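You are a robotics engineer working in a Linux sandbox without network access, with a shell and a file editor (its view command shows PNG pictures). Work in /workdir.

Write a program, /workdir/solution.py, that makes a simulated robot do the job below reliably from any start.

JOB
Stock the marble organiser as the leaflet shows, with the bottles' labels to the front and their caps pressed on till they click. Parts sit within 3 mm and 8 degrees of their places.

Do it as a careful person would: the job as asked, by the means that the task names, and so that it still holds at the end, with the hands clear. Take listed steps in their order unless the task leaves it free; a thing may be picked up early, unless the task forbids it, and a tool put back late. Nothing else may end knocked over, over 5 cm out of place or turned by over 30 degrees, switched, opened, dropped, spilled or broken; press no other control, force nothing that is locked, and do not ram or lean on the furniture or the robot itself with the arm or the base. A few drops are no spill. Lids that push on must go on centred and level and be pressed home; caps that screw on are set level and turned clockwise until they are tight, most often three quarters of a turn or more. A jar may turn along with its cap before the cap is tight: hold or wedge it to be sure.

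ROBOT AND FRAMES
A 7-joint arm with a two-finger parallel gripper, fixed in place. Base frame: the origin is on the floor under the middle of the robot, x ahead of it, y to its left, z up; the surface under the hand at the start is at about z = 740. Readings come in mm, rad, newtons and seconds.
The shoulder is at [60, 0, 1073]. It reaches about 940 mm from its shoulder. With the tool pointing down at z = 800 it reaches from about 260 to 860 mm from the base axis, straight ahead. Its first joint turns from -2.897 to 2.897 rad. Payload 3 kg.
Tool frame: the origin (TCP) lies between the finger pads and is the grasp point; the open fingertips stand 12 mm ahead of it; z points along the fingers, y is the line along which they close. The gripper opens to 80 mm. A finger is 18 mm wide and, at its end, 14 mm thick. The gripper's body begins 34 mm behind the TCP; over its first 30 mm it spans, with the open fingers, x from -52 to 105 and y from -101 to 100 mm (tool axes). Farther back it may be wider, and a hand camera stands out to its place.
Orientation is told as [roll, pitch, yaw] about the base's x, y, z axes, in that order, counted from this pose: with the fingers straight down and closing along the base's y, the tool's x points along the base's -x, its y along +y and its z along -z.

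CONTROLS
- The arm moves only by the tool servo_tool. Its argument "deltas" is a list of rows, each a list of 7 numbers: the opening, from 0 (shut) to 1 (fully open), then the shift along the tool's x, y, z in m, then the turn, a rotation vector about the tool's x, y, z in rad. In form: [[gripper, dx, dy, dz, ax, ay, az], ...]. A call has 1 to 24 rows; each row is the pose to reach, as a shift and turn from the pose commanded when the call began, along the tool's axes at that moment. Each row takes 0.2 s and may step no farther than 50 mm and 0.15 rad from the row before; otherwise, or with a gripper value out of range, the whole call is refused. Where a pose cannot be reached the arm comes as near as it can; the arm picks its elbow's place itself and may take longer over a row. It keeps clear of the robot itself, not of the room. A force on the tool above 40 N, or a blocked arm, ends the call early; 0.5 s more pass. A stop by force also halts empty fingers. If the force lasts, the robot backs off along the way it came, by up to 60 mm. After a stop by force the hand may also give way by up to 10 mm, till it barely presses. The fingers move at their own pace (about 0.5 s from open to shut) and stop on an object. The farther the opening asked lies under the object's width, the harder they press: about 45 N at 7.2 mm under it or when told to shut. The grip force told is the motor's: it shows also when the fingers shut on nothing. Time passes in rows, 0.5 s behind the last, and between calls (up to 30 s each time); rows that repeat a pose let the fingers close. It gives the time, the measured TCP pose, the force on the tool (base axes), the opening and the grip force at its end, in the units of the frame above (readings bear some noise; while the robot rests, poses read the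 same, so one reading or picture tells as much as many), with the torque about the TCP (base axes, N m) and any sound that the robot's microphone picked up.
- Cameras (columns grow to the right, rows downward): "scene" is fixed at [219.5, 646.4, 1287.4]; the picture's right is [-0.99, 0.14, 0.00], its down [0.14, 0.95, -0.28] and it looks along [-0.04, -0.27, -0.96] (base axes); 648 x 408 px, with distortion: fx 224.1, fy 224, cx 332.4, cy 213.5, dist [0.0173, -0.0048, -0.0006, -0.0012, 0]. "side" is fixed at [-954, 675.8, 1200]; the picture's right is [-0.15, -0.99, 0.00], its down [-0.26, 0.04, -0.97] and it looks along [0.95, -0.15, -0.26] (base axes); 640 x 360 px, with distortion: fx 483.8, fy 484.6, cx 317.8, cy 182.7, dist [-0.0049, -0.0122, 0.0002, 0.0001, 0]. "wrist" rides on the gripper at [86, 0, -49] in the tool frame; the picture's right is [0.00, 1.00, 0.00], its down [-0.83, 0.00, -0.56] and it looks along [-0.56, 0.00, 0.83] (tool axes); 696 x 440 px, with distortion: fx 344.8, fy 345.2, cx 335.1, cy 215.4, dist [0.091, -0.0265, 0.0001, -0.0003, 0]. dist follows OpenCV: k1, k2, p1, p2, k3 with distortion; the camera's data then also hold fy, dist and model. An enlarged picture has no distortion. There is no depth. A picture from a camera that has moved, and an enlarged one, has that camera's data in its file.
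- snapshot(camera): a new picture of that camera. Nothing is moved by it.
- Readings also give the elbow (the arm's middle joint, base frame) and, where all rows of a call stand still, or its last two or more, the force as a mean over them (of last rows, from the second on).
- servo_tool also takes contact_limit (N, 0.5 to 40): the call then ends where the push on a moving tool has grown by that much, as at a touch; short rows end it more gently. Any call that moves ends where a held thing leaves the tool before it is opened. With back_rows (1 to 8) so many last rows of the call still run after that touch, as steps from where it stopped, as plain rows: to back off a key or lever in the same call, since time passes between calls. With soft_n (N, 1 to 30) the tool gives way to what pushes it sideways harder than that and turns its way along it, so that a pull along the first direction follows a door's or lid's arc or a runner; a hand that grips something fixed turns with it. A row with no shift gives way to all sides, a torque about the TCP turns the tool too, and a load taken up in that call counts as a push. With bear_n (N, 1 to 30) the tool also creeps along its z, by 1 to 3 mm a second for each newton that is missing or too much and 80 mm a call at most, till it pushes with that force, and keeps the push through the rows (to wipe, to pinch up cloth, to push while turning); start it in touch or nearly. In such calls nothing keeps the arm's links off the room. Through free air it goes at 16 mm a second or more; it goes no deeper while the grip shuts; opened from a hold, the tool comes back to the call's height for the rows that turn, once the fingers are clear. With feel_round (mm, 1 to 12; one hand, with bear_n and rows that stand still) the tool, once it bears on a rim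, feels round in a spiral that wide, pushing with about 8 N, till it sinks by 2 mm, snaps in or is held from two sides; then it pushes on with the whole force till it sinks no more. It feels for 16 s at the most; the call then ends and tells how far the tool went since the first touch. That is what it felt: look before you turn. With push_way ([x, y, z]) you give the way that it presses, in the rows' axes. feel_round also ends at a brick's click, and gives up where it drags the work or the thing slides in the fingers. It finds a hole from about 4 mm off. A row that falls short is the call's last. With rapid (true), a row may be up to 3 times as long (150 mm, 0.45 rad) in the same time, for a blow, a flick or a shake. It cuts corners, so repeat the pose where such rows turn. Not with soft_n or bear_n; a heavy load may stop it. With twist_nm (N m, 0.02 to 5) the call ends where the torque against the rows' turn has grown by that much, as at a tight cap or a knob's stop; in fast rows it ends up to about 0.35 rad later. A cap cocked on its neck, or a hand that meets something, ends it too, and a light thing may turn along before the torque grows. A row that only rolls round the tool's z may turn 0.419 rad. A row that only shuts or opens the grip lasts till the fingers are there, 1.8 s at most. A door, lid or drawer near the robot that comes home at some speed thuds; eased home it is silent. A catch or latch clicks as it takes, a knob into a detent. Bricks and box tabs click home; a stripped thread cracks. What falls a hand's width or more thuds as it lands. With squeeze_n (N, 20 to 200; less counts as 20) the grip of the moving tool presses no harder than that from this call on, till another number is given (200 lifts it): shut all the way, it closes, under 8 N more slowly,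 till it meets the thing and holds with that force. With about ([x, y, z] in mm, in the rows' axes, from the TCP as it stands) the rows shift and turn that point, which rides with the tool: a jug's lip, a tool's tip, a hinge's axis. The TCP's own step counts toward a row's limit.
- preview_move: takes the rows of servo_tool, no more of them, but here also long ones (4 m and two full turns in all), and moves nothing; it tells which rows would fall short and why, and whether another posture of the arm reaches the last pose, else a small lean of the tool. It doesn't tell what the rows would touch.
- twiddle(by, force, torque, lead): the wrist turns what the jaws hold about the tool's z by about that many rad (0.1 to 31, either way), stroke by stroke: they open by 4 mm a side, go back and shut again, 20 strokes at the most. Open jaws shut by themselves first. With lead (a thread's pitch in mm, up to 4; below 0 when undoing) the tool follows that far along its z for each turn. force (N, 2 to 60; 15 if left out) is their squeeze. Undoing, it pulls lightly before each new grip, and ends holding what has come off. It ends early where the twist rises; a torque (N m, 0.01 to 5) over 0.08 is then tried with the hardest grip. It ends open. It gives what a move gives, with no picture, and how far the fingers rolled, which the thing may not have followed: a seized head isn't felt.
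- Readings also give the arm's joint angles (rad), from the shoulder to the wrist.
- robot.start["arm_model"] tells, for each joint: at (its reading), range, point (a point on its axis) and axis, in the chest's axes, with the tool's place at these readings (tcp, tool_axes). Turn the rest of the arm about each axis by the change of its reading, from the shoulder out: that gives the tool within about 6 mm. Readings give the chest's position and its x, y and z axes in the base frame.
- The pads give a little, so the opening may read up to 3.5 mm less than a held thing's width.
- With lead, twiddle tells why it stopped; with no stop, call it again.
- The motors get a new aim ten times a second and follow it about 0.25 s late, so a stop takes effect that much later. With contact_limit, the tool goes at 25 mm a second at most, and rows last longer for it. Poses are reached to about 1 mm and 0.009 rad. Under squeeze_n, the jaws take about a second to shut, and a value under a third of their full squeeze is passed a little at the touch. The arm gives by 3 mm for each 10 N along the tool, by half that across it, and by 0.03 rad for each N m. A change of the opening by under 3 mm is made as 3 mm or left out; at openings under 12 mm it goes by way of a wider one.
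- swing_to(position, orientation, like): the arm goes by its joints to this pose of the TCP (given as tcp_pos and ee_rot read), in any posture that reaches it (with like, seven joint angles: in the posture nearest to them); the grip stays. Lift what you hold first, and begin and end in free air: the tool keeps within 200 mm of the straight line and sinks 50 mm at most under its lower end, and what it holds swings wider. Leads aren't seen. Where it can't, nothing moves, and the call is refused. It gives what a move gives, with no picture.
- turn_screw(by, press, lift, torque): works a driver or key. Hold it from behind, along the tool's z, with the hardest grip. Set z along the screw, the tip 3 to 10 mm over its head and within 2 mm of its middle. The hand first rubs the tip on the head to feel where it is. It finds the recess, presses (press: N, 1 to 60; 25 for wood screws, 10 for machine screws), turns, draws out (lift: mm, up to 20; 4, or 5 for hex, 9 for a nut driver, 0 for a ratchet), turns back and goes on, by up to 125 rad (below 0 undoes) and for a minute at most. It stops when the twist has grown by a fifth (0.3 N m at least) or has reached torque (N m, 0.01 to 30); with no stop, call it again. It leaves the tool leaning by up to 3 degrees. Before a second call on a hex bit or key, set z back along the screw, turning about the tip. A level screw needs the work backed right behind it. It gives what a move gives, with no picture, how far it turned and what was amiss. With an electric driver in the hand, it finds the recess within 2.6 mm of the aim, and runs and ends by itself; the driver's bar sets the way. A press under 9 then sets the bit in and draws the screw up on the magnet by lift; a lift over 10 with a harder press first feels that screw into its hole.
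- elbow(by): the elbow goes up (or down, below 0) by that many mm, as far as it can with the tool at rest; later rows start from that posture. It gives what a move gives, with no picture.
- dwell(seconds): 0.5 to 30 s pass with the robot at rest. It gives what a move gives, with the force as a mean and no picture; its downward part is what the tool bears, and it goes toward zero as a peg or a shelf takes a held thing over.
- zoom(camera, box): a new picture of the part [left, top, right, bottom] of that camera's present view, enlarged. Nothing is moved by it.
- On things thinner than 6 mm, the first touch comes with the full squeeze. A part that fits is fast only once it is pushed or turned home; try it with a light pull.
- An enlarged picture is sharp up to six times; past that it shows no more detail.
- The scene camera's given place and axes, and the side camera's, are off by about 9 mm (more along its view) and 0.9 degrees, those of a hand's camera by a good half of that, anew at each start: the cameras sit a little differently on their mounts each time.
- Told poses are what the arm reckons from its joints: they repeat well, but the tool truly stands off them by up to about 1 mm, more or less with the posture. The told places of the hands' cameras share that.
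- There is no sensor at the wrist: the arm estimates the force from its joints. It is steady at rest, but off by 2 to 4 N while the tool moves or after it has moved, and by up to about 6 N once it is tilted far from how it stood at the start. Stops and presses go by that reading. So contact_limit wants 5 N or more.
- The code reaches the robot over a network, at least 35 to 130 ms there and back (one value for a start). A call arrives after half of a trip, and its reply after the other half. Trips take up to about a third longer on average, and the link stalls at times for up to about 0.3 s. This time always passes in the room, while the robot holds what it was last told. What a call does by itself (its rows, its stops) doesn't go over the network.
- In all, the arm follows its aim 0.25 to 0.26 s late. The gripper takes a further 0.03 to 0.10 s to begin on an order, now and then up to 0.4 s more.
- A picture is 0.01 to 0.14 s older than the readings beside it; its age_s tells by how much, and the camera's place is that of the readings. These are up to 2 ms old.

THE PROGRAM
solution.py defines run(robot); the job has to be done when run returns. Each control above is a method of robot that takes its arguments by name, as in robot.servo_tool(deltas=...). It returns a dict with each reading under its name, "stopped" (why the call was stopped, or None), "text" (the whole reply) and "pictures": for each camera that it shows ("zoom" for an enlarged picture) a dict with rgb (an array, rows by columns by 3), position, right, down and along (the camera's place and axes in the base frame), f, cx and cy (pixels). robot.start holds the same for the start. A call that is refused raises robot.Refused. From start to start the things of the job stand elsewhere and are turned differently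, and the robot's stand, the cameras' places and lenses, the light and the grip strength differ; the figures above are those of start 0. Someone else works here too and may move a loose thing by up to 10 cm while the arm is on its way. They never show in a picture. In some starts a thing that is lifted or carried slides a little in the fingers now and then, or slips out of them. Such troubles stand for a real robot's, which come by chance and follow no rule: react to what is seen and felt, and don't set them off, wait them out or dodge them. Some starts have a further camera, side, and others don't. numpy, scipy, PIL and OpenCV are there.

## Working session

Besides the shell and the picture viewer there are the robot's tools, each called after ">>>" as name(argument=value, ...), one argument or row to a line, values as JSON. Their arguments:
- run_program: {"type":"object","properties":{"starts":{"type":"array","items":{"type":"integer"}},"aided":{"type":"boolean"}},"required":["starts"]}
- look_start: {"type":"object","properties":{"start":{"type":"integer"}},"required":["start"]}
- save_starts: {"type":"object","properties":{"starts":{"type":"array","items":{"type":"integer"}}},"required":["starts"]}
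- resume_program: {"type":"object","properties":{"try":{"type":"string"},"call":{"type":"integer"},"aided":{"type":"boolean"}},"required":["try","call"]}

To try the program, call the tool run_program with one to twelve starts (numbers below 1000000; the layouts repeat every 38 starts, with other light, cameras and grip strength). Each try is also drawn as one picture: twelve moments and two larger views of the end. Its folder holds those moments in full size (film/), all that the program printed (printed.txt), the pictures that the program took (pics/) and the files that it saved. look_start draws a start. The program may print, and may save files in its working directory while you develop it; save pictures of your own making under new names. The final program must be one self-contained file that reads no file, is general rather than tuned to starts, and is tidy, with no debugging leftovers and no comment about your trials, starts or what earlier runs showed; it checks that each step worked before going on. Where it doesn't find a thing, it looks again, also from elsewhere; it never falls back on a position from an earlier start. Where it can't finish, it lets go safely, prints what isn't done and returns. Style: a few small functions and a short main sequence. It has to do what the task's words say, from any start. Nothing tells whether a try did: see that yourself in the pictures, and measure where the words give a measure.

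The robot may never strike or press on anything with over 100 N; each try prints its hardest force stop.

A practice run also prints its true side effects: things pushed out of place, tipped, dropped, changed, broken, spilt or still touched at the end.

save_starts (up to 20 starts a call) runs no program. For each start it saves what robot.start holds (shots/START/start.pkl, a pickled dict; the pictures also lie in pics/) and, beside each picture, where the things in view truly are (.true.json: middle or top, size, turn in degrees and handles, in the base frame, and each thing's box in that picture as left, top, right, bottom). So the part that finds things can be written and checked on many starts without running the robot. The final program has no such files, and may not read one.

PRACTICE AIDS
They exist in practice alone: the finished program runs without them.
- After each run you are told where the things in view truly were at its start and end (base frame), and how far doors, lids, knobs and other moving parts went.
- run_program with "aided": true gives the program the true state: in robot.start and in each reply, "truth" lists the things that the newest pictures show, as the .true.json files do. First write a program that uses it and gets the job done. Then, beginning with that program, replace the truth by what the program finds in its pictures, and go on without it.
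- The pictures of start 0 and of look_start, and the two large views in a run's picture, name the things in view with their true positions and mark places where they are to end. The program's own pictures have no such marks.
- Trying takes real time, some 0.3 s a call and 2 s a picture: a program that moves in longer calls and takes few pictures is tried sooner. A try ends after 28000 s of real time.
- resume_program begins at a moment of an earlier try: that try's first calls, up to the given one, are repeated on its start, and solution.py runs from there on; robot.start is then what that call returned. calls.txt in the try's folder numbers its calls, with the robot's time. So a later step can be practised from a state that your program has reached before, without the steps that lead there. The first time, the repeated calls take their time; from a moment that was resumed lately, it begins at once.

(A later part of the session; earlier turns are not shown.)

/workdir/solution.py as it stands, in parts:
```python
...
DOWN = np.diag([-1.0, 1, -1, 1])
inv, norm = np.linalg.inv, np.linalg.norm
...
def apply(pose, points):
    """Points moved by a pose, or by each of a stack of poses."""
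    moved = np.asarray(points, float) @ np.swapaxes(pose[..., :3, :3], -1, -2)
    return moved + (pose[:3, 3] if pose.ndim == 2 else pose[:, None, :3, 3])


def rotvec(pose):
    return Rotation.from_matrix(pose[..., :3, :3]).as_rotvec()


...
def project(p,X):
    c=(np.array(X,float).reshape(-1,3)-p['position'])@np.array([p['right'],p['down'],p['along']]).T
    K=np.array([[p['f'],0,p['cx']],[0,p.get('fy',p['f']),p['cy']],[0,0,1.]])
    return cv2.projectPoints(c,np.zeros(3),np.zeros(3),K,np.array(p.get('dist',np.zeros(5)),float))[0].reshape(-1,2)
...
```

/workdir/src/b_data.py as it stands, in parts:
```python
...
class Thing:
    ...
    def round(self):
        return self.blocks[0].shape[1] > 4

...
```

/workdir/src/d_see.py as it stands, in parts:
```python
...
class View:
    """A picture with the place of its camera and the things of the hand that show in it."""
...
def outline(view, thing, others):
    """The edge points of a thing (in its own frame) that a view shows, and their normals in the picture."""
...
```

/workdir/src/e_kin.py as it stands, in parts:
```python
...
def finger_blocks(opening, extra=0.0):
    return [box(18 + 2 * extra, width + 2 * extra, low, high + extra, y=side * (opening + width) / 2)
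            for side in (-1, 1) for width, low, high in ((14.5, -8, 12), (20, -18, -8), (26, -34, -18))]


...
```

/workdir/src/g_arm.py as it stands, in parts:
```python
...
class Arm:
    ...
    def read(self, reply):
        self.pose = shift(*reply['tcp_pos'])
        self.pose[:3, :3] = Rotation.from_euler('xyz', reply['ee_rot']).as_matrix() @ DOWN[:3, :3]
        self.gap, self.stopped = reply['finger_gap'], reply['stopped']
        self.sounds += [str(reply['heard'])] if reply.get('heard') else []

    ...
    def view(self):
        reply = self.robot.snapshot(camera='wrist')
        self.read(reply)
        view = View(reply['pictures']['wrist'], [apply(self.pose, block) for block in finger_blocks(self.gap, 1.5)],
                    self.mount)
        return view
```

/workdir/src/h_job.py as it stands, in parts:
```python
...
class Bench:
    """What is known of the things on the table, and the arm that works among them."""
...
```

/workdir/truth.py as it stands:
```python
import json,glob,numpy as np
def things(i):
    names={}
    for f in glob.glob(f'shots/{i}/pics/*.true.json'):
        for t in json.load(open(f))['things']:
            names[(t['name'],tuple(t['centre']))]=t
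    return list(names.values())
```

```bash
cd /workdir; cat src/g_arm.py src/h_job.py; cat dev.py
```

```text
# ---------------------------------------------------------------- the arm

class Mishap(Exception):
    """A step did not work out."""


class Arm:
    """Moves the tool to poses in the base frame and keeps the latest readings."""

    def __init__(self, robot):
        self.robot, self.sounds, self.mount = robot, [], np.eye(4)
        self.read(robot.start)
        self.aim, self.opening = self.pose, self.gap
        self.camera = inv(self.pose) @ View(robot.start['pictures']['wrist']).told

    def read(self, reply):
        self.pose = shift(*reply['tcp_pos'])
        self.pose[:3, :3] = Rotation.from_euler('xyz', reply['ee_rot']).as_matrix() @ DOWN[:3, :3]
        self.gap, self.stopped = reply['finger_gap'], reply['stopped']
        self.sounds += [str(reply['heard'])] if reply.get('heard') else []

    def servo(self, steps, **limits):
        """Runs rows; after a stop the aim is as far along the last row as the tool has come."""
        self.read(self.robot.servo_tool(
            deltas=[[self.opening / 80, *map(float, step[:3] / 1000), *map(float, step[3:])] for step in steps], **limits))
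        way, went = steps[-1][:3], (inv(self.aim) @ self.pose)[:3, 3]
        self.aim = self.aim @ nudge(steps[-1] * (went @ way / (way @ way + 1e-9) if self.stopped else 1))
        if norm((self.aim - self.pose)[:3, 3]) > 6:
            self.aim = self.pose

    def line(self, target, pace=40.0, **limits):
        """Goes straight to a pose in rows of at most pace mm; tells whether it got there without a stop."""
        way = np.r_[(inv(self.aim) @ target)[:3, 3], rotvec(inv(self.aim) @ target)]
        count = int(np.clip(np.ceil(max(norm(way[:3]) / pace, norm(way[3:]) / 0.1)), 1, 24))
        self.servo(np.outer(np.arange(1, count + 1) / count, way), **limits)
        return not self.stopped and norm((target - self.pose)[:3, 3]) < 4

    def swing(self, target):
        self.read(self.robot.swing_to(
            position=target[:3, 3].tolist(), like=posture(target[None])[0].tolist(),
            orientation=Rotation.from_matrix((target @ DOWN)[:3, :3]).as_euler('xyz').tolist()))
        self.aim = self.pose if self.stopped else target
        return not self.stopped

    def grip(self, opening):
        self.opening = float(np.clip(opening, 0, 80))
        self.servo(np.zeros((1, 6)), squeeze_n=20)

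    def view(self):
        reply = self.robot.snapshot(camera='wrist')
        self.read(reply)
        view = View(reply['pictures']['wrist'], [apply(self.pose, block) for block in finger_blocks(self.gap, 1.5)],
                    self.mount)
        return view


# ---------------------------------------------------------------- looking

# Where the tool stands for a survey, in the organiser's frame, and which way the camera faces (degrees).
SURVEY = [(0, -130, 90), (-330, -120, 90), (-200, -40, 180), (-200, 230, 180), (-330, 280, 270), (-300, 40, 0),
          (0, 230, 270), (300, 40, 180), (330, 280, 270), (200, 230, 0), (200, -40, 0), (330, -120, 90)]


class Bench:
    """What is known of the things on the table, and the arm that works among them."""

    def __init__(self, robot):
        self.robot, self.arm = robot, Arm(robot)
        self.organiser, self.leaflet, self.stand, self.parts = furnish()
        self.things = [self.organiser, self.leaflet, self.stand, *self.parts]
        self.done, self.views = set(), {}
        self.grey = self.held = self.hold = None

    def relief(self, without=None):
        return Relief([thing for thing in self.things if thing not in (without, self.held)])

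    def look(self):
        view = self.arm.view()
        if self.grey is not None:
            view.name_colours(self.grey)
        if self.held:
            self.held.pose = self.arm.pose @ self.hold
        return view

    def travel(self, target):
        """Takes the hand, with what it holds, up, across and down to a pose."""
        arm, points = self.arm, hand_points(self.arm.gap)
        if self.held:
            points = np.r_[points, apply(self.hold, skin(self.held.blocks))]
        middle = self.organiser.pose @ standing(0, -20, 120, np.pi / 2) @ DOWN
        first, *stops = route(arm.aim, target, points, self.relief(), middle)
        there = (first[2, 3] < arm.aim[2, 3] + 1 or arm.line(first)) and all(arm.swing(stop) for stop in stops)
        if not (there and (stops[-1][2, 3] < target[2, 3] + 1 or arm.line(target, 20))):
            raise Mishap(f'stopped on the way ({arm.stopped})')

    def look_from(self, x, y, z, heading):
        """A view with the tool upright at or near this place of the organiser's frame."""
        pose = self.organiser.pose @ standing(x, y, z, np.radians(heading)) @ DOWN
        out = pose[:2, 3] - SHOULDER[:2]
        pose[:2, 3] = SHOULDER[:2] + unit(out) * np.clip(norm(out), 340, 760)
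        poses = np.array([raised(pose, up) @ turn(z=yaw) for up in range(0, 240, 30) for yaw in (0, -0.3, 0.3, -0.6, 0.6)])
        self.travel(poses[(in_reach(poses) & (self.relief().room(poses, hand_points(80))[2] > 25)).argmax()])
        return self.look()

    def look_at(self, pose, headings, height):
        x, y, z = (inv(self.organiser.pose) @ pose)[:3, 3]
        back = 0.68 * (height + 49) - 86
        return [self.look_from(x - back * np.cos(np.radians(h)), y - back * np.sin(np.radians(h)), z + height, h)
                for h in headings]


def find_organiser(bench):
    """Finds the organiser roughly in the scene camera's picture, else by sweeping the hand's camera round."""
    arm = bench.arm
    arm.line(raised(arm.aim, max(0, 1045 - arm.aim[2, 3])))
    guesses = [organiser_guess(View(bench.robot.snapshot(camera='scene')['pictures']['scene']), bench.organiser)]
    for bearing in (0, -0.6, 0.6, 1.2, -1.2):
        if guesses[-1][0] > 0.6:
            break
        arm.swing(shift(*SHOULDER[:2]) @ turn(z=bearing) @ shift(400, 0, 1045) @ DOWN)
        guesses.append(organiser_guess(arm.view(), bench.organiser))
    bench.organiser.pose = max(guesses, key=lambda guess: guess[0])[1]


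def calibrate(bench, views):
    """Fits the organiser's pose and the way the hand's camera sits on its mount to the slab's edges."""
    align(bench.organiser, views[:1], [], [25, 25, 0, 0, 0, 0.06], (0, 0, 4))
    spread = [8, 8, 0, 0, 0, 0.02, 6, 6, 6, 0.015, 0.015, 0.015]
    align(bench.organiser, views, [], spread, (12, 8, 4))
    bench.arm.mount = inv(views[0].told) @ views[0].pose
    bench.grey = table_grey(views, bench.organiser.pose)
    for view in views:
        view.name_colours(bench.grey)
    locate(bench, [bench.leaflet, *bench.parts], views)
    close = [bench.look_from(x, y, 135, h) for x, y, h in ((-50, 0, 0), (0, -20, 90), (50, 0, 180), (0, 20, 270))]
    if align(bench.organiser, views + close, bench.things, spread, (8, 4, 3)) < 0.7:
        raise Mishap('the organiser was not found')
    bench.arm.mount = inv(views[0].told) @ views[0].pose


def survey(bench):
    bench.arm.grip(80)
    return [bench.look_from(x, y, 305, heading) for x, y, heading in SURVEY]


def face(bench, part, views):
    """Turns a part's pose so that its -y is the side that has to face the front."""
    if part.name.endswith('bottle'):
        part.pose = part.pose @ turn(z=label_turn(part, views, bench.things))


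def locate(bench, things, views):
    """Looks for some things in these views, the big ones first; those not found are left without a pose."""
    for thing in things:
        thing.pose = None
    for thing in sorted(things, key=lambda t: (t.closure, t.name == 'card', -np.ptp(t.corners, axis=0)[:2].prod())):
        spot(thing, views, bench.things, bench.organiser.pose)
        if thing.pose is not None:
            bench.views[thing] = views
            face(bench, thing, views)
            if thing.name == 'card':
                bench.stand.pose = raised(thing.pose, -4)


def strays(bench, view):
    """The loose parts that this view should show but that are not where they were."""
    missing = []
    for part in bench.parts:
        if part not in bench.done and part.pose is not None and view.takes_in(part):
            share, seen = colour_share(part, [view], bench.things)
            if seen > 400 and share < 0.35 and align(replace(part), [view], [], [2, 2, 0, 0, 0, 0]) < 0.35:
                missing.append(part)
    return missing


def search(bench, lost):
    """Looks round the place where a part last was; failing that, over the whole table."""
    loose = [part for part in bench.parts if part not in bench.done]
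    if lost.pose is not None:
        bench.arm.grip(80)
        views = bench.look_at(shift(*lost.pose[:2, 3], TABLE), (0, 90, 180, 270), 230)
        locate(bench, list({lost, *(part for view in views for part in strays(bench, view))}), views)
    if any(part.pose is None for part in loose):
        locate(bench, loose, survey(bench))


# ---------------------------------------------------------------- handling

def flat_spread(part, far, z=0.0):
    return [far, far, z, 0, 0, 0 if part.round else far / 60]


def take(bench, part, plan):
    """Comes over a part, makes sure of where it is, grips it and lifts it."""
    arm = bench.arm
    arm.grip(plan.opening)
    bench.travel(raised(part.pose @ plan.grasp, HOVER))
    views = [bench.look()]
    if align(part, views, bench.things, flat_spread(part, 4)) < 0.4 or strays(bench, views[0]):
        raise Mishap('things have moved')
    if not arm.line(part.pose @ plan.grasp, 5, contact_limit=7):
        raise Mishap('the fingers met something')
    views.append(bench.look())
    if align(part, views, bench.things, flat_spread(part, 2, 1), (6, 3, 3)) < 0.35:
        raise Mishap('it has moved')
    face(bench, part, bench.views[part] + views)
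    arm.grip(0)
    if not -4 < arm.gap - part.grip[0] < 2.5:
        raise Mishap(f'the fingers closed to {arm.gap} mm')
    bench.held, bench.hold = part, lined_up(part, plan, inv(arm.pose) @ part.pose)
    if not arm.line(raised(arm.aim, HOVER), 12):
        raise Mishap(f'stopped while lifting ({arm.stopped})')


def lined_up(part, plan, seen):
    """The part's pose in the hand once the fingers have centred and squared it."""
    hold = inv(plan.hold)
    hold[[0, 2], 3] += (seen - inv(plan.grasp))[[0, 2], 3]
    return hold @ turn(z=yaw_of(plan.grasp @ seen) * part.round)


def check_hold(bench, view):
    """Measures how the held part sits between the fingers."""
    part, tool = bench.held, bench.arm.pose
    support = align(part, [view], [], [3, 0.7, 6, 0, 0.1, 0], (0, 6, 3), tool)
    slide = inv(tool) @ part.pose @ inv(bench.hold)
    if support > 0.35 and (norm(slide[:3, 3]) > 1.5 or norm(rotvec(slide)) > 0.03):
        bench.hold = inv(tool) @ part.pose


def sighted_target(bench, part, plan):
    """Looks from above the place: returns the tool's pose that sets the part there."""
    view = bench.look()
    check_hold(bench, view)
    if plan.staged:
        return plan.target @ inv(bench.hold)
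    host = replace(part.host)
    others = [thing for thing in bench.things if thing is not part.host]
    if align(host, [view], others, [3, 3, 0.5, 0, 0, 0 if part.closure else 0.01], (6, 4, 3)) < 0.4:
        raise Mishap('its place is not to be seen')
    return host.pose @ plan.target @ inv(bench.hold)


def sink(bench, target, feel):
    """Lowers the held part along its own axis till it stands; tells whether it went all the way in."""
    arm, hold = bench.arm, bench.hold

    def above(by):
        return target @ hold @ shift(z=by) @ inv(hold)

    def height():
        return (inv(target @ hold) @ arm.pose @ hold)[2, 3]

    if arm.line(above(30), 10) and arm.line(above(14), 5, contact_limit=7):
        arm.line(above(0 if bench.held.lean else -3), 1.5, contact_limit=6)
    if height() > 4 and feel:
        arm.servo(np.zeros((3, 6)), bear_n=8, feel_round=4, push_way=(-hold[:3, 2]).tolist())
        arm.aim = arm.pose
    return height() < 4


def set_down(bench, part, plan):
    """Carries the held part to its target, sets it in and lets go."""
    arm = bench.arm
    target = (plan.target if plan.staged else part.host.pose @ plan.target) @ inv(bench.hold)
    bench.travel(raised(target, 45))
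    for attempt in range(4):
        target = sighted_target(bench, part, plan)
        if sink(bench, target, feel=attempt > 0 and not plan.staged):
            return let_go(bench)
        arm.line(raised(arm.aim, 15), 5)
        arm.line(raised(target, 45), 10)
    raise Mishap('it does not go in')


def let_go(bench):
    arm, part = bench.arm, bench.held
    part.pose, bench.held = arm.pose @ bench.hold, None
    arm.grip(arm.gap + 8)
    arm.line(shift(*HOVER * part.pose[:3, 2]) @ arm.aim, 10)


def press(bench, part):
    """Presses on a cap or lid from above with the shut fingers."""
    arm, click = bench.arm, part.name == 'cap'
    top = shift(*part.pose[:2, 3], part.top + 12)
    poses = np.array([top @ turn(z=yaw) @ DOWN for yaw in np.radians(np.arange(0, 360, 15))])
    pose = poses[hand_costs(raised(poses, 4), 0, bench.relief()).argmin()]
    arm.grip(0)
    bench.travel(raised(pose, 35))
    for force in (25, 40) if click else (15,):
        arm.line(raised(pose, 5), 6, contact_limit=7)
        arm.line(raised(pose, -8 - 0.6 * force), 2.5, contact_limit=force)
        arm.line(raised(pose, 35), 10)
        if arm.sounds:
            break
    return bool(arm.sounds) or not click


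def in_place(bench, part):
    """Looks at a part from the front; tells whether it sits where it belongs."""
    bench.arm.grip(80)
    views = bench.views[part] = bench.look_at(raised(part.goal, 0.5 * part.corners[:, 2].max()), (55, 125), 110)
    support = align(part, views, bench.things, [3, 3, 5, 0.08, 0.08, 0 if part.round else 0.05], (0, 5, 3))
    if support < 0.4:
        return False
    face(bench, part, views)
    off = inv(part.goal) @ part.pose
    middle = [0, 0, 0.5 * part.corners[:, 2].max()]
    askew = abs(yaw_of(off)) if part.name.endswith('bottle') else 0
    return norm(apply(off, middle) - middle) < 2.8 and tilt_of(off) < 0.1 and askew < 0.09


def stock(bench, part):
    """Brings one part to its place, looking for it anew after each mishap; tells whether it is there."""
    for _ in range(7):
        try:
            if part.pose is None:
                raise Mishap('it is not to be seen')
            plan = choose(part, bench.relief(part), bench.organiser.pose)
            if plan is None:
                raise Mishap('there is no room to grip it')
            bench.arm.sounds.clear()
            take(bench, part, plan)
            set_down(bench, part, plan)
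            if plan.staged:
                search(bench, part)
            elif (not part.closure or press(bench, part)) and in_place(bench, part):
                bench.done.add(part)
                return True
        except (Mishap, bench.robot.Refused) as mishap:
            print(f'{part.name}: {mishap}')
            recover(bench, part)
    return False


def recover(bench, part):
    arm = bench.arm
    if bench.held and arm.gap > part.grip[0] - 4:
        part.pose = arm.pose @ bench.hold
        spot = next(free_spots(part, bench.relief(), bench.organiser.pose))
        set_down(bench, part, Plan(None, 0, None, standing(*spot, yaw_of(part.pose)), True))
    else:
        bench.held = None
        arm.grip(max(arm.gap, part.grip[0] + 12))
        arm.line(raised(arm.aim, HOVER), 10)
    search(bench, part)


def run(robot):
    bench = Bench(robot)
    find_organiser(bench)
    calibrate(bench, survey(bench))
    for part in bench.parts:
        if not part.closure or part.host in bench.done:
            stock(bench, part)
    bench.look_from(0, -20, 260, 90)
    left = [part.name for part in bench.parts if part not in bench.done]
    print('Not done: ' + ', '.join(left) if left else 'The organiser is stocked.')
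import glob,pickle,time,sys
exec(''.join(open(f).read() for f in sorted(glob.glob('src/*.py')) if f[4] in PARTS_) if (PARTS_:='abcde') else '')
from truth import things
np.set_printoptions(precision=2,suppress=True,linewidth=170)
def pose_of(r):
    p=shift(*r['tcp_pos']); p[:3,:3]=Rotation.from_euler('xyz',r['ee_rot']).as_matrix(); return p@DOWN
def fingers_at(tool,gap):
    out=[]
    for s in (-1,1):
        out+=[apply(tool,box(21,17,-10,13.5)+[0,s*(gap/2+7),0]),apply(tool,box(24,30,-36,-6)+[0,s*(gap/2+13.5),0])]
    return out
def load(d):
    O,pics,start=pickle.load(open(d+'/log.pkl','rb'))
    cam=inv(pose_of(start))@View(start['pictures']['wrist']).told
    return O,[View(p,fingers_at(View(p).told@inv(cam),80)) for p in pics],start,cam
def draw(view,things,scale=1):
    im=cv2.resize(np.uint8(view.image[:,:,::-1]**(1/2.2)*255),None,fx=scale,fy=scale,interpolation=cv2.INTER_CUBIC); im[cv2.resize(view.free,None,fx=scale,fy=scale,interpolation=0)==0]//=2
    for t in things:
        if t.pose is None: continue
        p,n=outline(view,t,things)
        for q in view.project(apply(t.pose,p)): cv2.circle(im,tuple(np.int32(((q+.5)*scale-.5).round())),0 if scale<2 else 1,(0,0,255),-1)
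    return im
def sheet(ims,cols,scale=1,out='v/a.png'):
    ims=list(ims)+[ims[0]*0]*(-len(ims)%cols)
    cv2.imwrite(out,cv2.resize(np.vstack([np.hstack(ims[k:k+cols]) for k in range(0,len(ims),cols)]),None,fx=scale,fy=scale,interpolation=cv2.INTER_AREA))

KEY={'shampoo':0,'conditioner':1,'gel':2,'lotion':3,'cap':4,'glass':8,'dental':10,'comb':11,'shower':12,'sewing':13,'card':14,'cotton':15,'salts':16,'bamboo':17,'cork':18}
def true_things(i):
    out={}
    for t in things(i%38):
        w=t['name'].split(); k=[KEY[x] for x in w if x in KEY][0]
        if k in out: k+=1
        out[k]=furnish()[3][k]; out[k].pose=standing(*t['centre'][:2],TABLE+4*(k==14),np.radians(t['yaw']))
    return out
def calibrated(d):
    O,V,start,cam=load(d); pose,m=pickle.load(open(d+'/cal.pkl','rb'))
    for v in V: v.pose=v.told@m
    grey=table_grey(V[:12],pose)
    for v in V: v.name_colours(grey)
    org=furnish()[0]; org.pose=pose
    return org,V,int(d.split('start')[1])
```

```bash
cd /workdir; cp solution.py survey_collector.py
cat > tail.py <<'EOF'


# ---- development aids
import pickle as _pk, time as _tm, traceback as _tb, os as _os
_log = open('log.txt', 'w', buffering=1)
_n = {'call': 0, 'pic': 0, 't': 0.0, 'bench': None}
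np.set_printoptions(precision=1, suppress=True, linewidth=200)
def L(*a): print(f"[{_n['call']} t={_n['t']:.0f} cpu={_tm.process_time():.0f}]", *a, file=_log)
def P(p):
    return 'None' if p is None else f"{p[:3,3]} rv{np.degrees(rotvec(p))}"
def PT(p): return f"{p[:3,3]} rpy{np.degrees(Rotation.from_matrix((p@DOWN)[:3,:3]).as_euler('xyz'))}"
class _Robot:
    def __init__(s, r): s.r, s.start, s.Refused = r, r.start, r.Refused
    def __getattr__(s, name):
        def call(**k):
            _n['call'] += 1
            try: rep = getattr(s.r, name)(**k)
            except s.r.Refused as e:
                L('   REFUSED', name, e); raise
            _n['t'] = rep.get('time_s', _n['t'])
            if name in ('snapshot', 'zoom'): L('   ', name, k.get('camera'))
            else:
                extra = {a: b for a, b in k.items() if a not in ('deltas', 'position', 'orientation', 'like')}
                L('   ', name[:5], len(k.get('deltas', ())), extra or '', np.array(rep['tcp_pos']), np.degrees(rep['ee_rot']), 'F', np.array(rep['ft_force']), 'gap', rep['finger_gap'], rep['finger_force'],
                  'STOP ' + str(rep['stopped']) if rep['stopped'] else '', 'HEARD ' + str(rep['heard']) if rep.get('heard') else '')
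            return rep
        return call
def _draw(view, things):
    im = cv2.resize(np.uint8(view.image[:, :, ::-1] ** (1 / 2.2) * 255), None, fx=2, fy=2, interpolation=cv2.INTER_CUBIC)
    for t, col in things:
        if t.pose is None: continue
        p, n = outline(view, t, [])
        for q in view.project(apply(t.pose, p)): cv2.circle(im, tuple(np.int32(((q + .5) * 2 - .5).round())), 1, col, -1)
    return im
_align, _depth = align, [0]
def align(thing, views, others, spread, widths=(0, 4, 3), pivot=None):
    before = replace(thing)
    s = _align(thing, views, others, spread, widths, pivot)
    if not _depth[0]:
        _n['pic'] += 1
        d = inv(before.pose if pivot is None else pivot) @ thing.pose @ inv(before.pose) @ (before.pose if pivot is None else pivot)
        L(f" align#{_n['pic']} {thing.name} n={len(views)} s={s:.2f} d={P(d)} -> {P(thing.pose)}")
        if len(views) <= 2:
            cv2.imwrite(f"a{_n['pic']:03d}.jpg", np.hstack([_draw(v, [(before, (255, 128, 0)), (thing, (0, 0, 255))]) for v in views]), [cv2.IMWRITE_JPEG_QUALITY, 88])
    return s
def _wrap(name, quiet=False, show=lambda r, *a, **k: r):
    f = globals()[name]
    def g(*a, **k):
        if not quiet: L(name.upper(), *[x.name for x in a if isinstance(x, Thing)])
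        _depth[0] += quiet
        try: r = f(*a, **k)
        finally: _depth[0] -= quiet
        out = show(r, *a, **k)
        if out is not None: L(' ', name, '->', out)
        return r
    globals()[name] = g
_wrap('spot', True, lambda r, t, *a: f"{t.name} {r:.2f} {P(t.pose)}")
_wrap('strays', True, lambda r, *a: [p.name for p in r] or None)
_wrap('choose', True, lambda r, *a, **k: r and f"staged={r.staged} grasp {PT(r.grasp)} open {r.opening:.0f} target {P(r.target)}")
_wrap('label_turn', True, lambda r, *a: f"{np.degrees(r):.1f}")
for _f in ('take', 'set_down', 'press', 'in_place', 'search', 'recover', 'sink', 'stock'):
    if _f in globals(): _wrap(_f)
_run = run
_Bench = Bench.__init__
def _init(self, robot): _Bench(self, robot); _n['bench'] = self
Bench.__init__ = _init
def run(robot):
    try: _run(_Robot(robot))
    except Exception:
        print(_tb.format_exc()[-1500:]); L(_tb.format_exc())
    b = _n['bench']
    _pk.dump([(t.name, t.pose) for t in b.things] + [('mount', b.arm.mount)], open('end.pkl', 'wb'))
    print('calls', _n['call'], 'sim', _n['t'], 'cpu', round(_tm.process_time()))
EOF
cat > build.sh <<'EOF'
#!/bin/bash
cd /workdir
if [ "$1" = final ]; then cat src/*.py > solution.py; else cat src/*.py tail.py > solution.py; fi
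python3 -m py_compile solution.py && wc -l solution.py
EOF
chmod +x build.sh; ./build.sh
```

```text
1112 solution.py
```

>>> run_program(
  starts=[0],
)

```text
start 0: the program ran to its end; ended at 6 s after 5 calls; force stops 0; side effects: none; picture: runs/014_start0/film.png
truly, at the start (base frame, mm): small shampoo bottle middle [126.0, 600.0, 774.0], turned 4.0 degrees; small conditioner bottle middle [279.0, 635.0, 774.0], turned 46.0 degrees; small bath gel bottle middle [-3.0, 734.0, 774.0], turned -69.0 degrees; small lotion bottle middle [188.0, 574.0, 774.0], turned 47.0 degrees; dental kit carton middle [322.0, 770.0, 757.0], turned 124.0 degrees; comb carton middle [155.0, 757.0, 760.0], turned 173.0 degrees; shower cap carton middle [589.0, 159.0, 766.0], turned 153.0 degrees; sewing kit carton middle [472.0, 97.0, 762.0], turned -146.0 degrees; smoked glass middle [688.0, 339.0, 779.0], turned 2.0 degrees; smoked glass middle [468.0, 232.0, 779.0], turned 44.0 degrees; cotton pad jar middle [393.0, 120.0, 762.0], turned 134.0 degrees; bamboo lid middle [760.0, 253.0, 752.0], turned -92.0 degrees; bath salts jar middle [650.0, 22.0, 767.0], turned 122.0 degrees; cork stopper middle [564.0, 447.0, 750.0], turned -139.0 degrees; welcome card middle [633.0, 103.0, 772.0], turned 45.0 degrees; black bottle cap middle [-8.0, 625.0, 748.0], turned -57.0 degrees
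truly, at the end (base frame, mm): small shampoo bottle middle [126.0, 600.0, 774.0], turned 4.0 degrees; small conditioner bottle middle [279.0, 635.0, 774.0], turned 46.0 degrees; small bath gel bottle middle [-3.0, 734.0, 774.0], turned -69.0 degrees; small lotion bottle middle [188.0, 574.0, 774.0], turned 47.0 degrees; dental kit carton middle [322.0, 770.0, 757.0], turned 124.0 degrees; comb carton middle [155.0, 757.0, 760.0], turned 173.0 degrees; shower cap carton middle [589.0, 159.0, 766.0], turned 153.0 degrees; sewing kit carton middle [472.0, 97.0, 762.0], turned -146.0 degrees; smoked glass middle [688.0, 339.0, 779.0], turned 2.0 degrees; smoked glass middle [468.0, 232.0, 779.0], turned 44.0 degrees; cotton pad jar middle [393.0, 120.0, 762.0], turned 134.0 degrees; bamboo lid middle [760.0, 253.0, 752.0], turned -92.0 degrees; bath salts jar middle [650.0, 22.0, 767.0], turned 122.0 degrees; cork stopper middle [564.0, 447.0, 750.0], turned -139.0 degrees; welcome card middle [633.0, 103.0, 772.0], turned 45.0 degrees; black bottle cap middle [-8.0, 625.0, 748.0], turned -57.0 degrees
Traceback (most recent call last):
  File "solution.py", line 1107, in run
    try: _run(_Robot(robot))
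         ~~~~^^^^^^^^^^^^^^^
  File "solution.py", line 1033, in run
    calibrate(bench, survey(bench))
                     ~~~~~~^^^^^^^
  File "solution.py", line 823, in survey
    return [bench.look_from(x, y, 305, heading) for x, y, heading in SURVEY]
            ~~~~~~~~~~~~~~~^^^^^^^^^^^^^^^^^^^^
  File "solution.py", line 783, in look_from
    return self.look()
           ~~~~~~~~~^^
  File "solution.py", line 758, in look
    view = self.arm.view()
  File "solution.py", line 731, in view
    self.read(reply)
    ~~~~~~~~~^^^^^^^
  File "solution.py", line 697, in read
    self.pose = shift(*reply['tcp_pos'])
                       ~~~~~^^^^^^^^^^^
KeyError: 'tcp_pos'

calls 5 sim 6.3 cpu 3
```

```bash
cd /workdir; python3 - <<'EOF'
s=open('src/g_arm.py').read()
old=s[s.index("    def view(self):"):]
new='''    def view(self):
        picture = self.robot.snapshot(camera='wrist')['pictures']['wrist']
        return View(picture, [apply(self.pose, block) for block in finger_blocks(self.gap, 1.5)], self.mount)
'''
s=s.replace(old,new).replace("        self.camera = inv(self.pose) @ View(robot.start['pictures']['wrist']).told\n","")
open('src/g_arm.py','w').write(s)
EOF
./build.sh
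```

```text
1108 solution.py
```

>>> run_program(
  starts=[0],
)

```text
start 0: the program ran to its end; ended at 2074 s after 1100 calls; force stops 0; side effects: none; picture: runs/015_start0/film.png
truly, at the start (base frame, mm): small shampoo bottle middle [126.0, 600.0, 774.0], turned 4.0 degrees; small conditioner bottle middle [279.0, 635.0, 774.0], turned 46.0 degrees; small bath gel bottle middle [-3.0, 734.0, 774.0], turned -69.0 degrees; small lotion bottle middle [188.0, 574.0, 774.0], turned 47.0 degrees; dental kit carton middle [322.0, 770.0, 757.0], turned 124.0 degrees; comb carton middle [155.0, 757.0, 760.0], turned 173.0 degrees; shower cap carton middle [589.0, 159.0, 766.0], turned 153.0 degrees; sewing kit carton middle [472.0, 97.0, 762.0], turned -146.0 degrees; smoked glass middle [688.0, 339.0, 779.0], turned 2.0 degrees; smoked glass middle [468.0, 232.0, 779.0], turned 44.0 degrees; cotton pad jar middle [393.0, 120.0, 762.0], turned 134.0 degrees; bamboo lid middle [760.0, 253.0, 752.0], turned -92.0 degrees; bath salts jar middle [650.0, 22.0, 767.0], turned 122.0 degrees; cork stopper middle [564.0, 447.0, 750.0], turned -139.0 degrees; welcome card middle [633.0, 103.0, 772.0], turned 45.0 degrees; black bottle cap middle [-8.0, 625.0, 748.0], turned -57.0 degrees
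truly, at the end (base frame, mm): small shampoo bottle middle [291.0, 560.0, 780.0], turned -45.0 degrees; small conditioner bottle middle [326.0, 525.0, 780.0], turned -20.0 degrees; small bath gel bottle middle [359.0, 492.0, 780.0], turned -45.0 degrees; small lotion bottle middle [394.0, 459.0, 780.0], turned -47.0 degrees; dental kit carton middle [298.0, 475.0, 763.0], turned 135.0 degrees; comb carton middle [268.0, 445.0, 766.0], turned -45.0 degrees; shower cap carton middle [204.0, 447.0, 772.0], turned -45.0 degrees; sewing kit carton middle [264.0, 387.0, 768.0], turned -45.0 degrees; smoked glass middle [430.0, 412.0, 785.0], turned 62.0 degrees; smoked glass middle [479.0, 363.0, 785.0], turned -1.0 degrees; cotton pad jar middle [338.0, 332.0, 768.0], turned 164.0 degrees; bamboo lid middle [339.0, 332.0, 795.0], turned -62.0 degrees; bath salts jar middle [388.0, 276.0, 773.0], turned 122.0 degrees; cork stopper middle [564.0, 447.0, 750.0], turned -139.0 degrees; welcome card middle [412.0, 343.0, 774.0], turned -45.0 degrees; black bottle cap middle [291.0, 560.0, 812.0], turned -82.0 degrees
conditioner bottle: stopped while lifting (stopped in row 5: the held thing left the tool; the commanded pose is now the measured one)
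conditioner bottle: stopped while lifting (stopped in row 5: the held thing left the tool; the commanded pose is now the measured one)
conditioner bottle: it is not to be seen
conditioner bottle: it is not to be seen
conditioner bottle: it is not to be seen
glass: things have moved
glass: it is not to be seen
glass: it is not to be seen
glass: it is not to be seen
glass: it is not to be seen
sewing kit: things have moved
sewing kit: things have moved
cork: the fingers met something
cork: the fingers met something
cork: the fingers met something
cork: the fingers met something
cork: the fingers met something
cork: the fingers met something
cork: the fingers met something
Not done: conditioner bottle, cap, glass, cork
calls 1100 sim 2074.0 cpu 160
```

View /workdir/runs/015_start0/film.png

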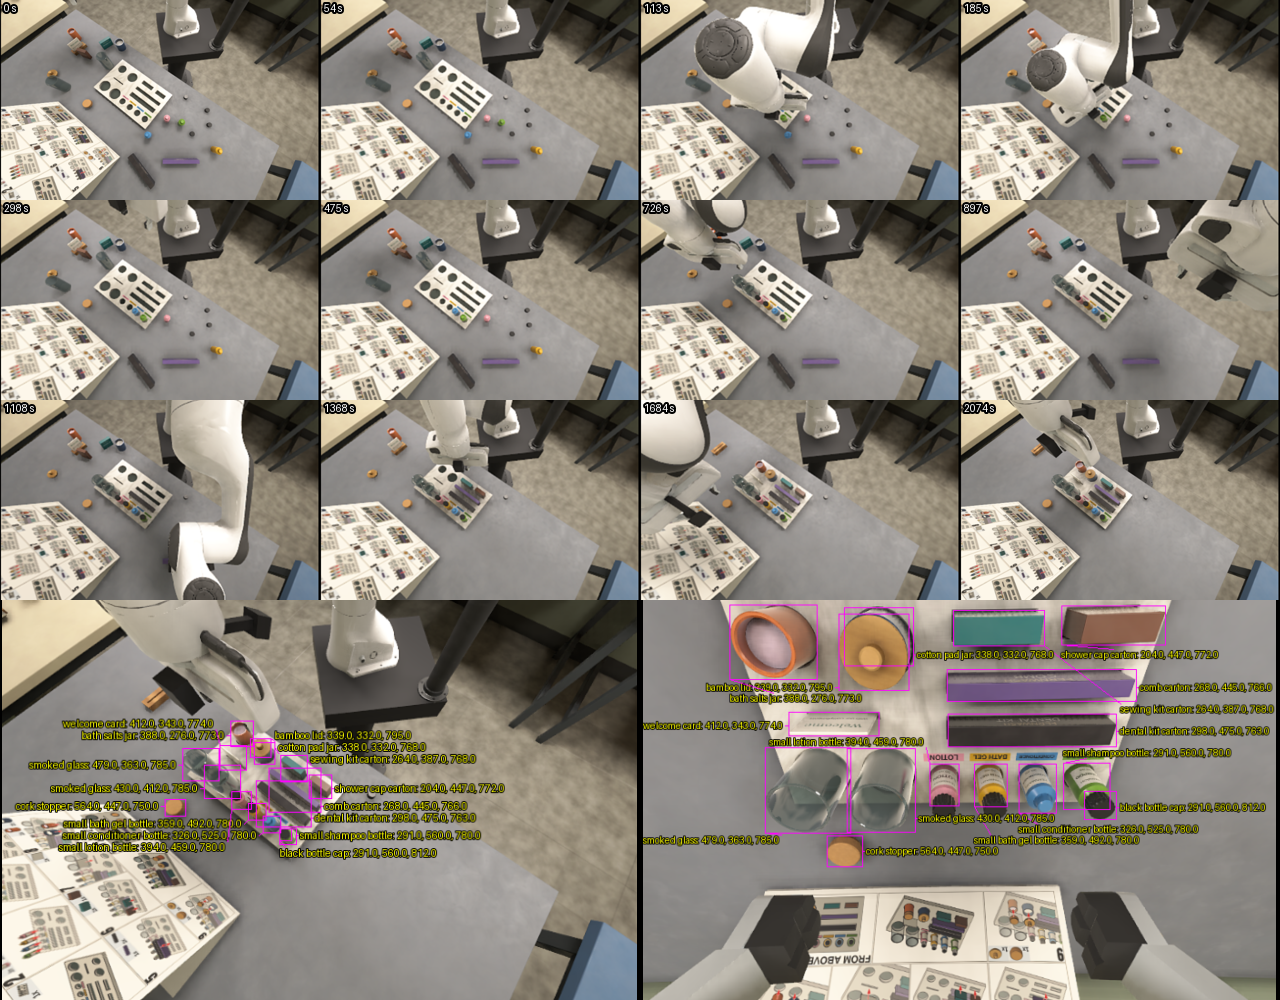

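```bash
cd /workdir/runs/015_start0; ls | head -5; ls | wc -l; du -sh .; grep -v '\]     ' log.txt | cut -c1-190 | head -120
```

```text
a001.jpg
a004.jpg
a005.jpg
a006.jpg
a007.jpg
122
201M	.
[27 t=54 cpu=4]  align#1 organiser n=1 s=0.97 d=[-12.3   2.6   0. ] rv[0.  0.  0.5] -> [341.1 406.5 740. ] rv[  0.    0.  -44.5]
[27 t=54 cpu=5]  align#2 organiser n=12 s=0.97 d=[-2.   3.4  0. ] rv[ 0.   0.  -0.5] -> [342.  410.4 740. ] rv[  0.    0.  -44.9]
[27 t=54 cpu=6]   spot -> leaflet 0.77 [558.8 569.4 740. ] rv[  0.    0.  -44.5]
[27 t=54 cpu=7]   spot -> dental kit 0.81 [323.4 771.3 740. ] rv[  0.    0.  124.6]
[27 t=54 cpu=7]   spot -> glass 0.72 [691.6 339.7 740. ] rv[  0.    0.  -44.9]
[27 t=54 cpu=7]   spot -> glass 0.70 [470.9 232.8 740. ] rv[  0.    0.  -44.9]
[27 t=54 cpu=8]   spot -> cotton pad jar 0.70 [395.6 120.5 740. ] rv[  0.    0.  -44.9]
[27 t=54 cpu=8]   spot -> comb 0.88 [156.8 757.1 740. ] rv[ 0.   0.  -6.8]
[27 t=54 cpu=8]   spot -> bath salts jar 0.82 [653.8  22.1 740. ] rv[  0.    0.  -44.9]
[27 t=54 cpu=9]   spot -> sewing kit 0.85 [475.4  97.2 740. ] rv[ 0.   0.  33.9]
[27 t=54 cpu=9]   spot -> shower cap 0.89 [591.6 160.  740. ] rv[  0.    0.  -26.6]
[27 t=54 cpu=10]   spot -> shampoo bottle 0.85 [128.2 600.5 740. ] rv[  0.    0.  -44.9]
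[27 t=54 cpu=10]   label_turn -> 50.0
[27 t=54 cpu=10]   spot -> conditioner bottle 0.83 [281.5 635.4 740. ] rv[  0.    0.  -44.9]
[27 t=54 cpu=10]   label_turn -> 90.0
[27 t=54 cpu=10]   spot -> bath gel bottle 0.92 [ -1.7 734.1 740. ] rv[  0.    0.  -44.9]
[27 t=54 cpu=10]   label_turn -> -22.0
[27 t=54 cpu=11]   spot -> lotion bottle 0.85 [190.2 574.2 740. ] rv[  0.    0.  -44.9]
[27 t=54 cpu=11]   label_turn -> 90.0
[27 t=54 cpu=11]   spot -> card 0.69 [636.  102.8 744. ] rv[ 0.  0. 45.]
[27 t=54 cpu=12]   spot -> bamboo lid 0.90 [763.4 253.6 740. ] rv[  0.    0.  -44.9]
[27 t=54 cpu=12]   spot -> cork 0.83 [566.1 447.2 740. ] rv[  0.    0.  -44.9]
[27 t=54 cpu=12]   spot -> cap 0.76 [-12.5 554.6 740. ] rv[  0.    0.  -44.9]
[27 t=54 cpu=13]   spot -> cap 0.85 [ 82.5 655.6 740. ] rv[  0.    0.  -44.9]
[27 t=54 cpu=13]   spot -> cap 0.83 [ -5.3 625.1 740. ] rv[  0.    0.  -44.9]
[27 t=54 cpu=13]   spot -> cap 0.86 [ 78.6 473.8 740. ] rv[  0.    0.  -44.9]
[35 t=77 cpu=15]  align#3 organiser n=16 s=0.95 d=[-0.2 -0.2  0. ] rv[ 0.  0. -0.] -> [341.8 410.4 740. ] rv[  0.   0. -45.]
[35 t=77 cpu=15] STOCK shampoo bottle
[35 t=77 cpu=15]   choose -> staged=False grasp [ 0.  0. 42.] rpy[  0.   0. 105.] open 44 target [-140.   72.    6.] rv[0. 0. 0.]
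[35 t=77 cpu=15] TAKE shampoo bottle
[38 t=85 cpu=15]  align#4 shampoo bottle n=1 s=0.71 d=[-0.3  0.3  0. ] rv[0. 0. 0.] -> [127.8 600.8 740. ] rv[0.  0.  5.1]
[40 t=88 cpu=15]  align#5 shampoo bottle n=2 s=0.73 d=[-0.  -0.4  1. ] rv[0. 0. 0.] -> [127.8 600.4 741. ] rv[0.  0.  5.1]
[40 t=88 cpu=16]   label_turn -> 0.0
[42 t=92 cpu=16] SET_DOWN shampoo bottle
[46 t=95 cpu=16]  align#6 shampoo bottle n=1 s=0.64 d=[ 1.7 -1.9  0.5] rv[ 0.  -5.8  0. ] -> [296.5 561.6 790. ] rv[  6.   -0.9 -45. ]
[46 t=95 cpu=16]  align#7 organiser n=1 s=0.74 d=[-0.4 -0.3  0.5] rv[0. 0. 0.] -> [341.3 410.4 740.5] rv[  0.    0.  -44.9]
[46 t=95 cpu=16] SINK
[49 t=101 cpu=16]   sink -> True
[51 t=104 cpu=16] IN_PLACE shampoo bottle
[56 t=110 cpu=16]  align#8 shampoo bottle n=2 s=0.64 d=[ 0.3 -0.1 -2.5] rv[ 0.5 -0.1  0. ] -> [293.  560.1 745.3] rv[  0.5  -0.3 -45. ]
[56 t=110 cpu=16]   label_turn -> 0.0
[56 t=110 cpu=16]   in_place -> True
[56 t=110 cpu=16]   stock -> True
[56 t=110 cpu=16] STOCK conditioner bottle
[56 t=110 cpu=17]   choose -> staged=False grasp [ 0.  0. 42.] rpy[ 0.  0. 30.] open 44 target [-92.  72.   6.] rv[0. 0. 0.]
[56 t=110 cpu=17] TAKE conditioner bottle
[59 t=115 cpu=17]  align#9 conditioner bottle n=1 s=0.73 d=[0.3 0.4 0. ] rv[0. 0. 0.] -> [281.5 635.9 740. ] rv[ 0.   0.  45.1]
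[61 t=118 cpu=17]  align#10 conditioner bottle n=2 s=0.75 d=[-0.5 -0.1  0.7] rv[0. 0. 0.] -> [281.2 635.5 740.7] rv[ 0.   0.  45.1]
[61 t=118 cpu=17]   label_turn -> 2.0
[63 t=122 cpu=17] RECOVER conditioner bottle
[65 t=125 cpu=17] SEARCH conditioner bottle
[74 t=139 cpu=18]   spot -> conditioner bottle 0.86 [282.6 635.5 740. ] rv[  0.   0. -45.]
[74 t=139 cpu=18]   label_turn -> 88.0
[74 t=139 cpu=18]   choose -> staged=False grasp [ 0.  0. 42.] rpy[ 0.  0. 30.] open 44 target [-92.  72.   6.] rv[0. 0. 0.]
[74 t=139 cpu=18] TAKE conditioner bottle
[77 t=146 cpu=18]  align#11 conditioner bottle n=1 s=0.74 d=[0.4 0.1 0. ] rv[ 0.  0. -0.] -> [282.9 635.9 740. ] rv[ 0.  0. 43.]
[79 t=150 cpu=19]  align#12 conditioner bottle n=2 s=0.79 d=[-0.7 -0.4  1.1] rv[0. 0. 0.] -> [282.6 635.1 741.1] rv[ 0.  0. 43.]
[79 t=150 cpu=19]   label_turn -> 2.0
[81 t=153 cpu=19] SET_DOWN conditioner bottle
[85 t=158 cpu=19]  align#13 conditioner bottle n=1 s=0.76 d=[-2.   0.1  0.2] rv[ 0.   0.8 -0. ] -> [328.9 526.2 790.6] rv[  0.    0.7 -44.8]
[85 t=158 cpu=19]  align#14 organiser n=1 s=0.74 d=[-0.5 -0.3  0.2] rv[ 0.   0.  -0.1] -> [341.2 410.5 740.2] rv[  0.   0. -45.]
[85 t=158 cpu=19] SINK
[88 t=164 cpu=19]   sink -> True
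[90 t=167 cpu=19] IN_PLACE conditioner bottle
[95 t=172 cpu=19]  align#15 conditioner bottle n=2 s=0.73 d=[ 0.3  1.4 -1.1] rv[ 0.6 -0.1  0. ] -> [328.2 527.7 745.8] rv[  0.8  -0.3 -45.1]
[95 t=172 cpu=19]   label_turn -> -10.0
[95 t=172 cpu=19]   in_place -> False
[95 t=172 cpu=20]   choose -> staged=False grasp [ 0.  0. 42.] rpy[  0.   0. 165.] open 44 target [-92.  72.   6.] rv[0. 0. 0.]
[95 t=172 cpu=20] TAKE conditioner bottle
[98 t=177 cpu=20]  align#16 conditioner bottle n=1 s=0.58 d=[ 0.5 -0.4  0. ] rv[-0. -0. -0.] -> [328.2 527.1 745.7] rv[  0.8  -0.2 -55.1]
[100 t=180 cpu=20]  align#17 conditioner bottle n=2 s=0.50 d=[ 0.3 -0.2  0.4] rv[-0.  0.  0.] -> [328.1 526.8 746.1] rv[  0.8  -0.2 -55.1]
[100 t=180 cpu=20]   label_turn -> -2.0
[102 t=184 cpu=20] SET_DOWN conditioner bottle
[104 t=185 cpu=20]  align#18 conditioner bottle n=1 s=0.75 d=[-0.3 -0.5 -1.5] rv[-0.  2.  0.] -> [328.5 525.3 792.4] rv[ -1.1  -1.8 -45. ]
[104 t=185 cpu=20]  align#19 organiser n=1 s=0.73 d=[-0.3 -0.1  0.4] rv[ 0.   0.  -0.1] -> [341.6 410.5 740.4] rv[  0.   0. -45.]
[104 t=185 cpu=20] SINK
[107 t=191 cpu=20]   sink -> True
[109 t=194 cpu=20] IN_PLACE conditioner bottle
[114 t=201 cpu=21]  align#20 conditioner bottle n=2 s=0.71 d=[-0.6  0.7 -1.7] rv[ 0.6  0.3 -0. ] -> [327.3 527.1 745.6] rv[  0.6  -0.3 -45. ]
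[114 t=201 cpu=21]   label_turn -> 14.0
[114 t=201 cpu=21]   in_place -> False
[114 t=201 cpu=21]   choose -> staged=False grasp [ 0.  0. 42.] rpy[  0.   0. 150.] open 44 target [-92.  72.   6.] rv[0. 0. 0.]
[114 t=201 cpu=21] TAKE conditioner bottle
[117 t=206 cpu=21]  align#21 conditioner bottle n=1 s=0.58 d=[ 0.6  0.  -0. ] rv[ 0. -0.  0.] -> [327.9 526.8 745.6] rv[  0.6  -0.3 -31. ]
[119 t=210 cpu=21]  align#22 conditioner bottle n=2 s=0.52 d=[ 0.1 -0.3  0.3] rv[-0. -0. -0.] -> [327.7 526.5 745.8] rv[  0.6  -0.3 -31. ]
[119 t=210 cpu=21]   label_turn -> -6.0
[121 t=213 cpu=21] RECOVER conditioner bottle
[123 t=216 cpu=21] SEARCH conditioner bottle
[132 t=231 cpu=22]   spot -> conditioner bottle 0.45 None
[157 t=285 cpu=25]   spot -> dental kit 0.84 [323.1 771.1 740. ] rv[  0.    0.  124.7]
[157 t=285 cpu=25]   spot -> glass 0.71 [691.3 339.6 740. ] rv[  0.   0. -45.]
[157 t=285 cpu=26]   spot -> glass 0.68 [470.8 232.6 740. ] rv[  0.   0. -45.]
[157 t=285 cpu=27]   spot -> cotton pad jar 0.67 [395.6 120.1 740. ] rv[  0.   0. -45.]
[157 t=285 cpu=27]   spot -> comb 0.89 [156.9 757.1 740. ] rv[ 0.   0.  -6.8]
[157 t=285 cpu=27]   spot -> bath salts jar 0.79 [653.6  22.1 740. ] rv[  0.   0. -45.]
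[157 t=285 cpu=28]   spot -> sewing kit 0.86 [475.5  97.1 740. ] rv[ 0.   0.  34.2]
[157 t=285 cpu=28]   spot -> shower cap 0.88 [591.5 159.8 740. ] rv[  0.    0.  -26.9]
[157 t=285 cpu=29]   spot -> conditioner bottle 0.45 None
[157 t=285 cpu=29]   spot -> bath gel bottle 0.91 [ -1.4 734.2 740. ] rv[  0.   0. -45.]
[157 t=285 cpu=29]   label_turn -> -22.0
[157 t=285 cpu=29]   spot -> lotion bottle 0.87 [190.2 574.3 740. ] rv[  0.   0. -45.]
[157 t=285 cpu=29]   label_turn -> 92.0
[157 t=285 cpu=30]   spot -> card 0.73 [635.6 102.6 744. ] rv[ 0.  0. 45.]
[157 t=285 cpu=30]   spot -> bamboo lid 0.92 [763.4 253.5 740. ] rv[  0.   0. -45.]
[157 t=285 cpu=30]   spot -> cork 0.81 [565.7 447.3 740. ] rv[  0.   0. -45.]
[157 t=285 cpu=31]   spot -> cap 0.88 [ 82.6 655.7 740. ] rv[  0.   0. -45.]
[157 t=285 cpu=31]   spot -> cap 0.89 [ -5.  625.4 740. ] rv[  0.   0. -45.]
[157 t=285 cpu=31]   spot -> cap 0.90 [ 78.7 474.  740. ] rv[  0.   0. -45.]
[157 t=285 cpu=32]   spot -> cap 0.74 [-12.7 554.8 740. ] rv[  0.   0. -45.]
[157 t=285 cpu=32] RECOVER conditioner bottle
[159 t=295 cpu=32] SEARCH conditioner bottle
[184 t=346 cpu=35]   spot -> dental kit 0.82 [323.2 771.1 740. ] rv[  0.    0.  124.7]
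[184 t=346 cpu=35]   spot -> glass 0.73 [691.3 339.7 740. ] rv[  0.   0. -45.]
[184 t=346 cpu=36]   spot -> glass 0.69 [470.6 232.7 740. ] rv[  0.   0. -45.]
[184 t=346 cpu=36]   spot -> cotton pad jar 0.72 [395.4 120.1 740. ] rv[  0.   0. -45.]
[184 t=346 cpu=37]   spot -> comb 0.87 [156.8 757.1 740. ] rv[ 0.   0.  -6.9]
[184 t=346 cpu=37]   spot -> bath salts jar 0.79 [653.5  22.2 740. ] rv[  0.   0. -45.]
[184 t=346 cpu=37]   spot -> sewing kit 0.83 [475.4  97.2 740. ] rv[ 0.  0. 34.]
[184 t=346 cpu=38]   spot -> shower cap 0.90 [591.5 159.8 740. ] rv[  0.    0.  -26.8]
[184 t=346 cpu=38]   spot -> conditioner bottle 0.45 None
```

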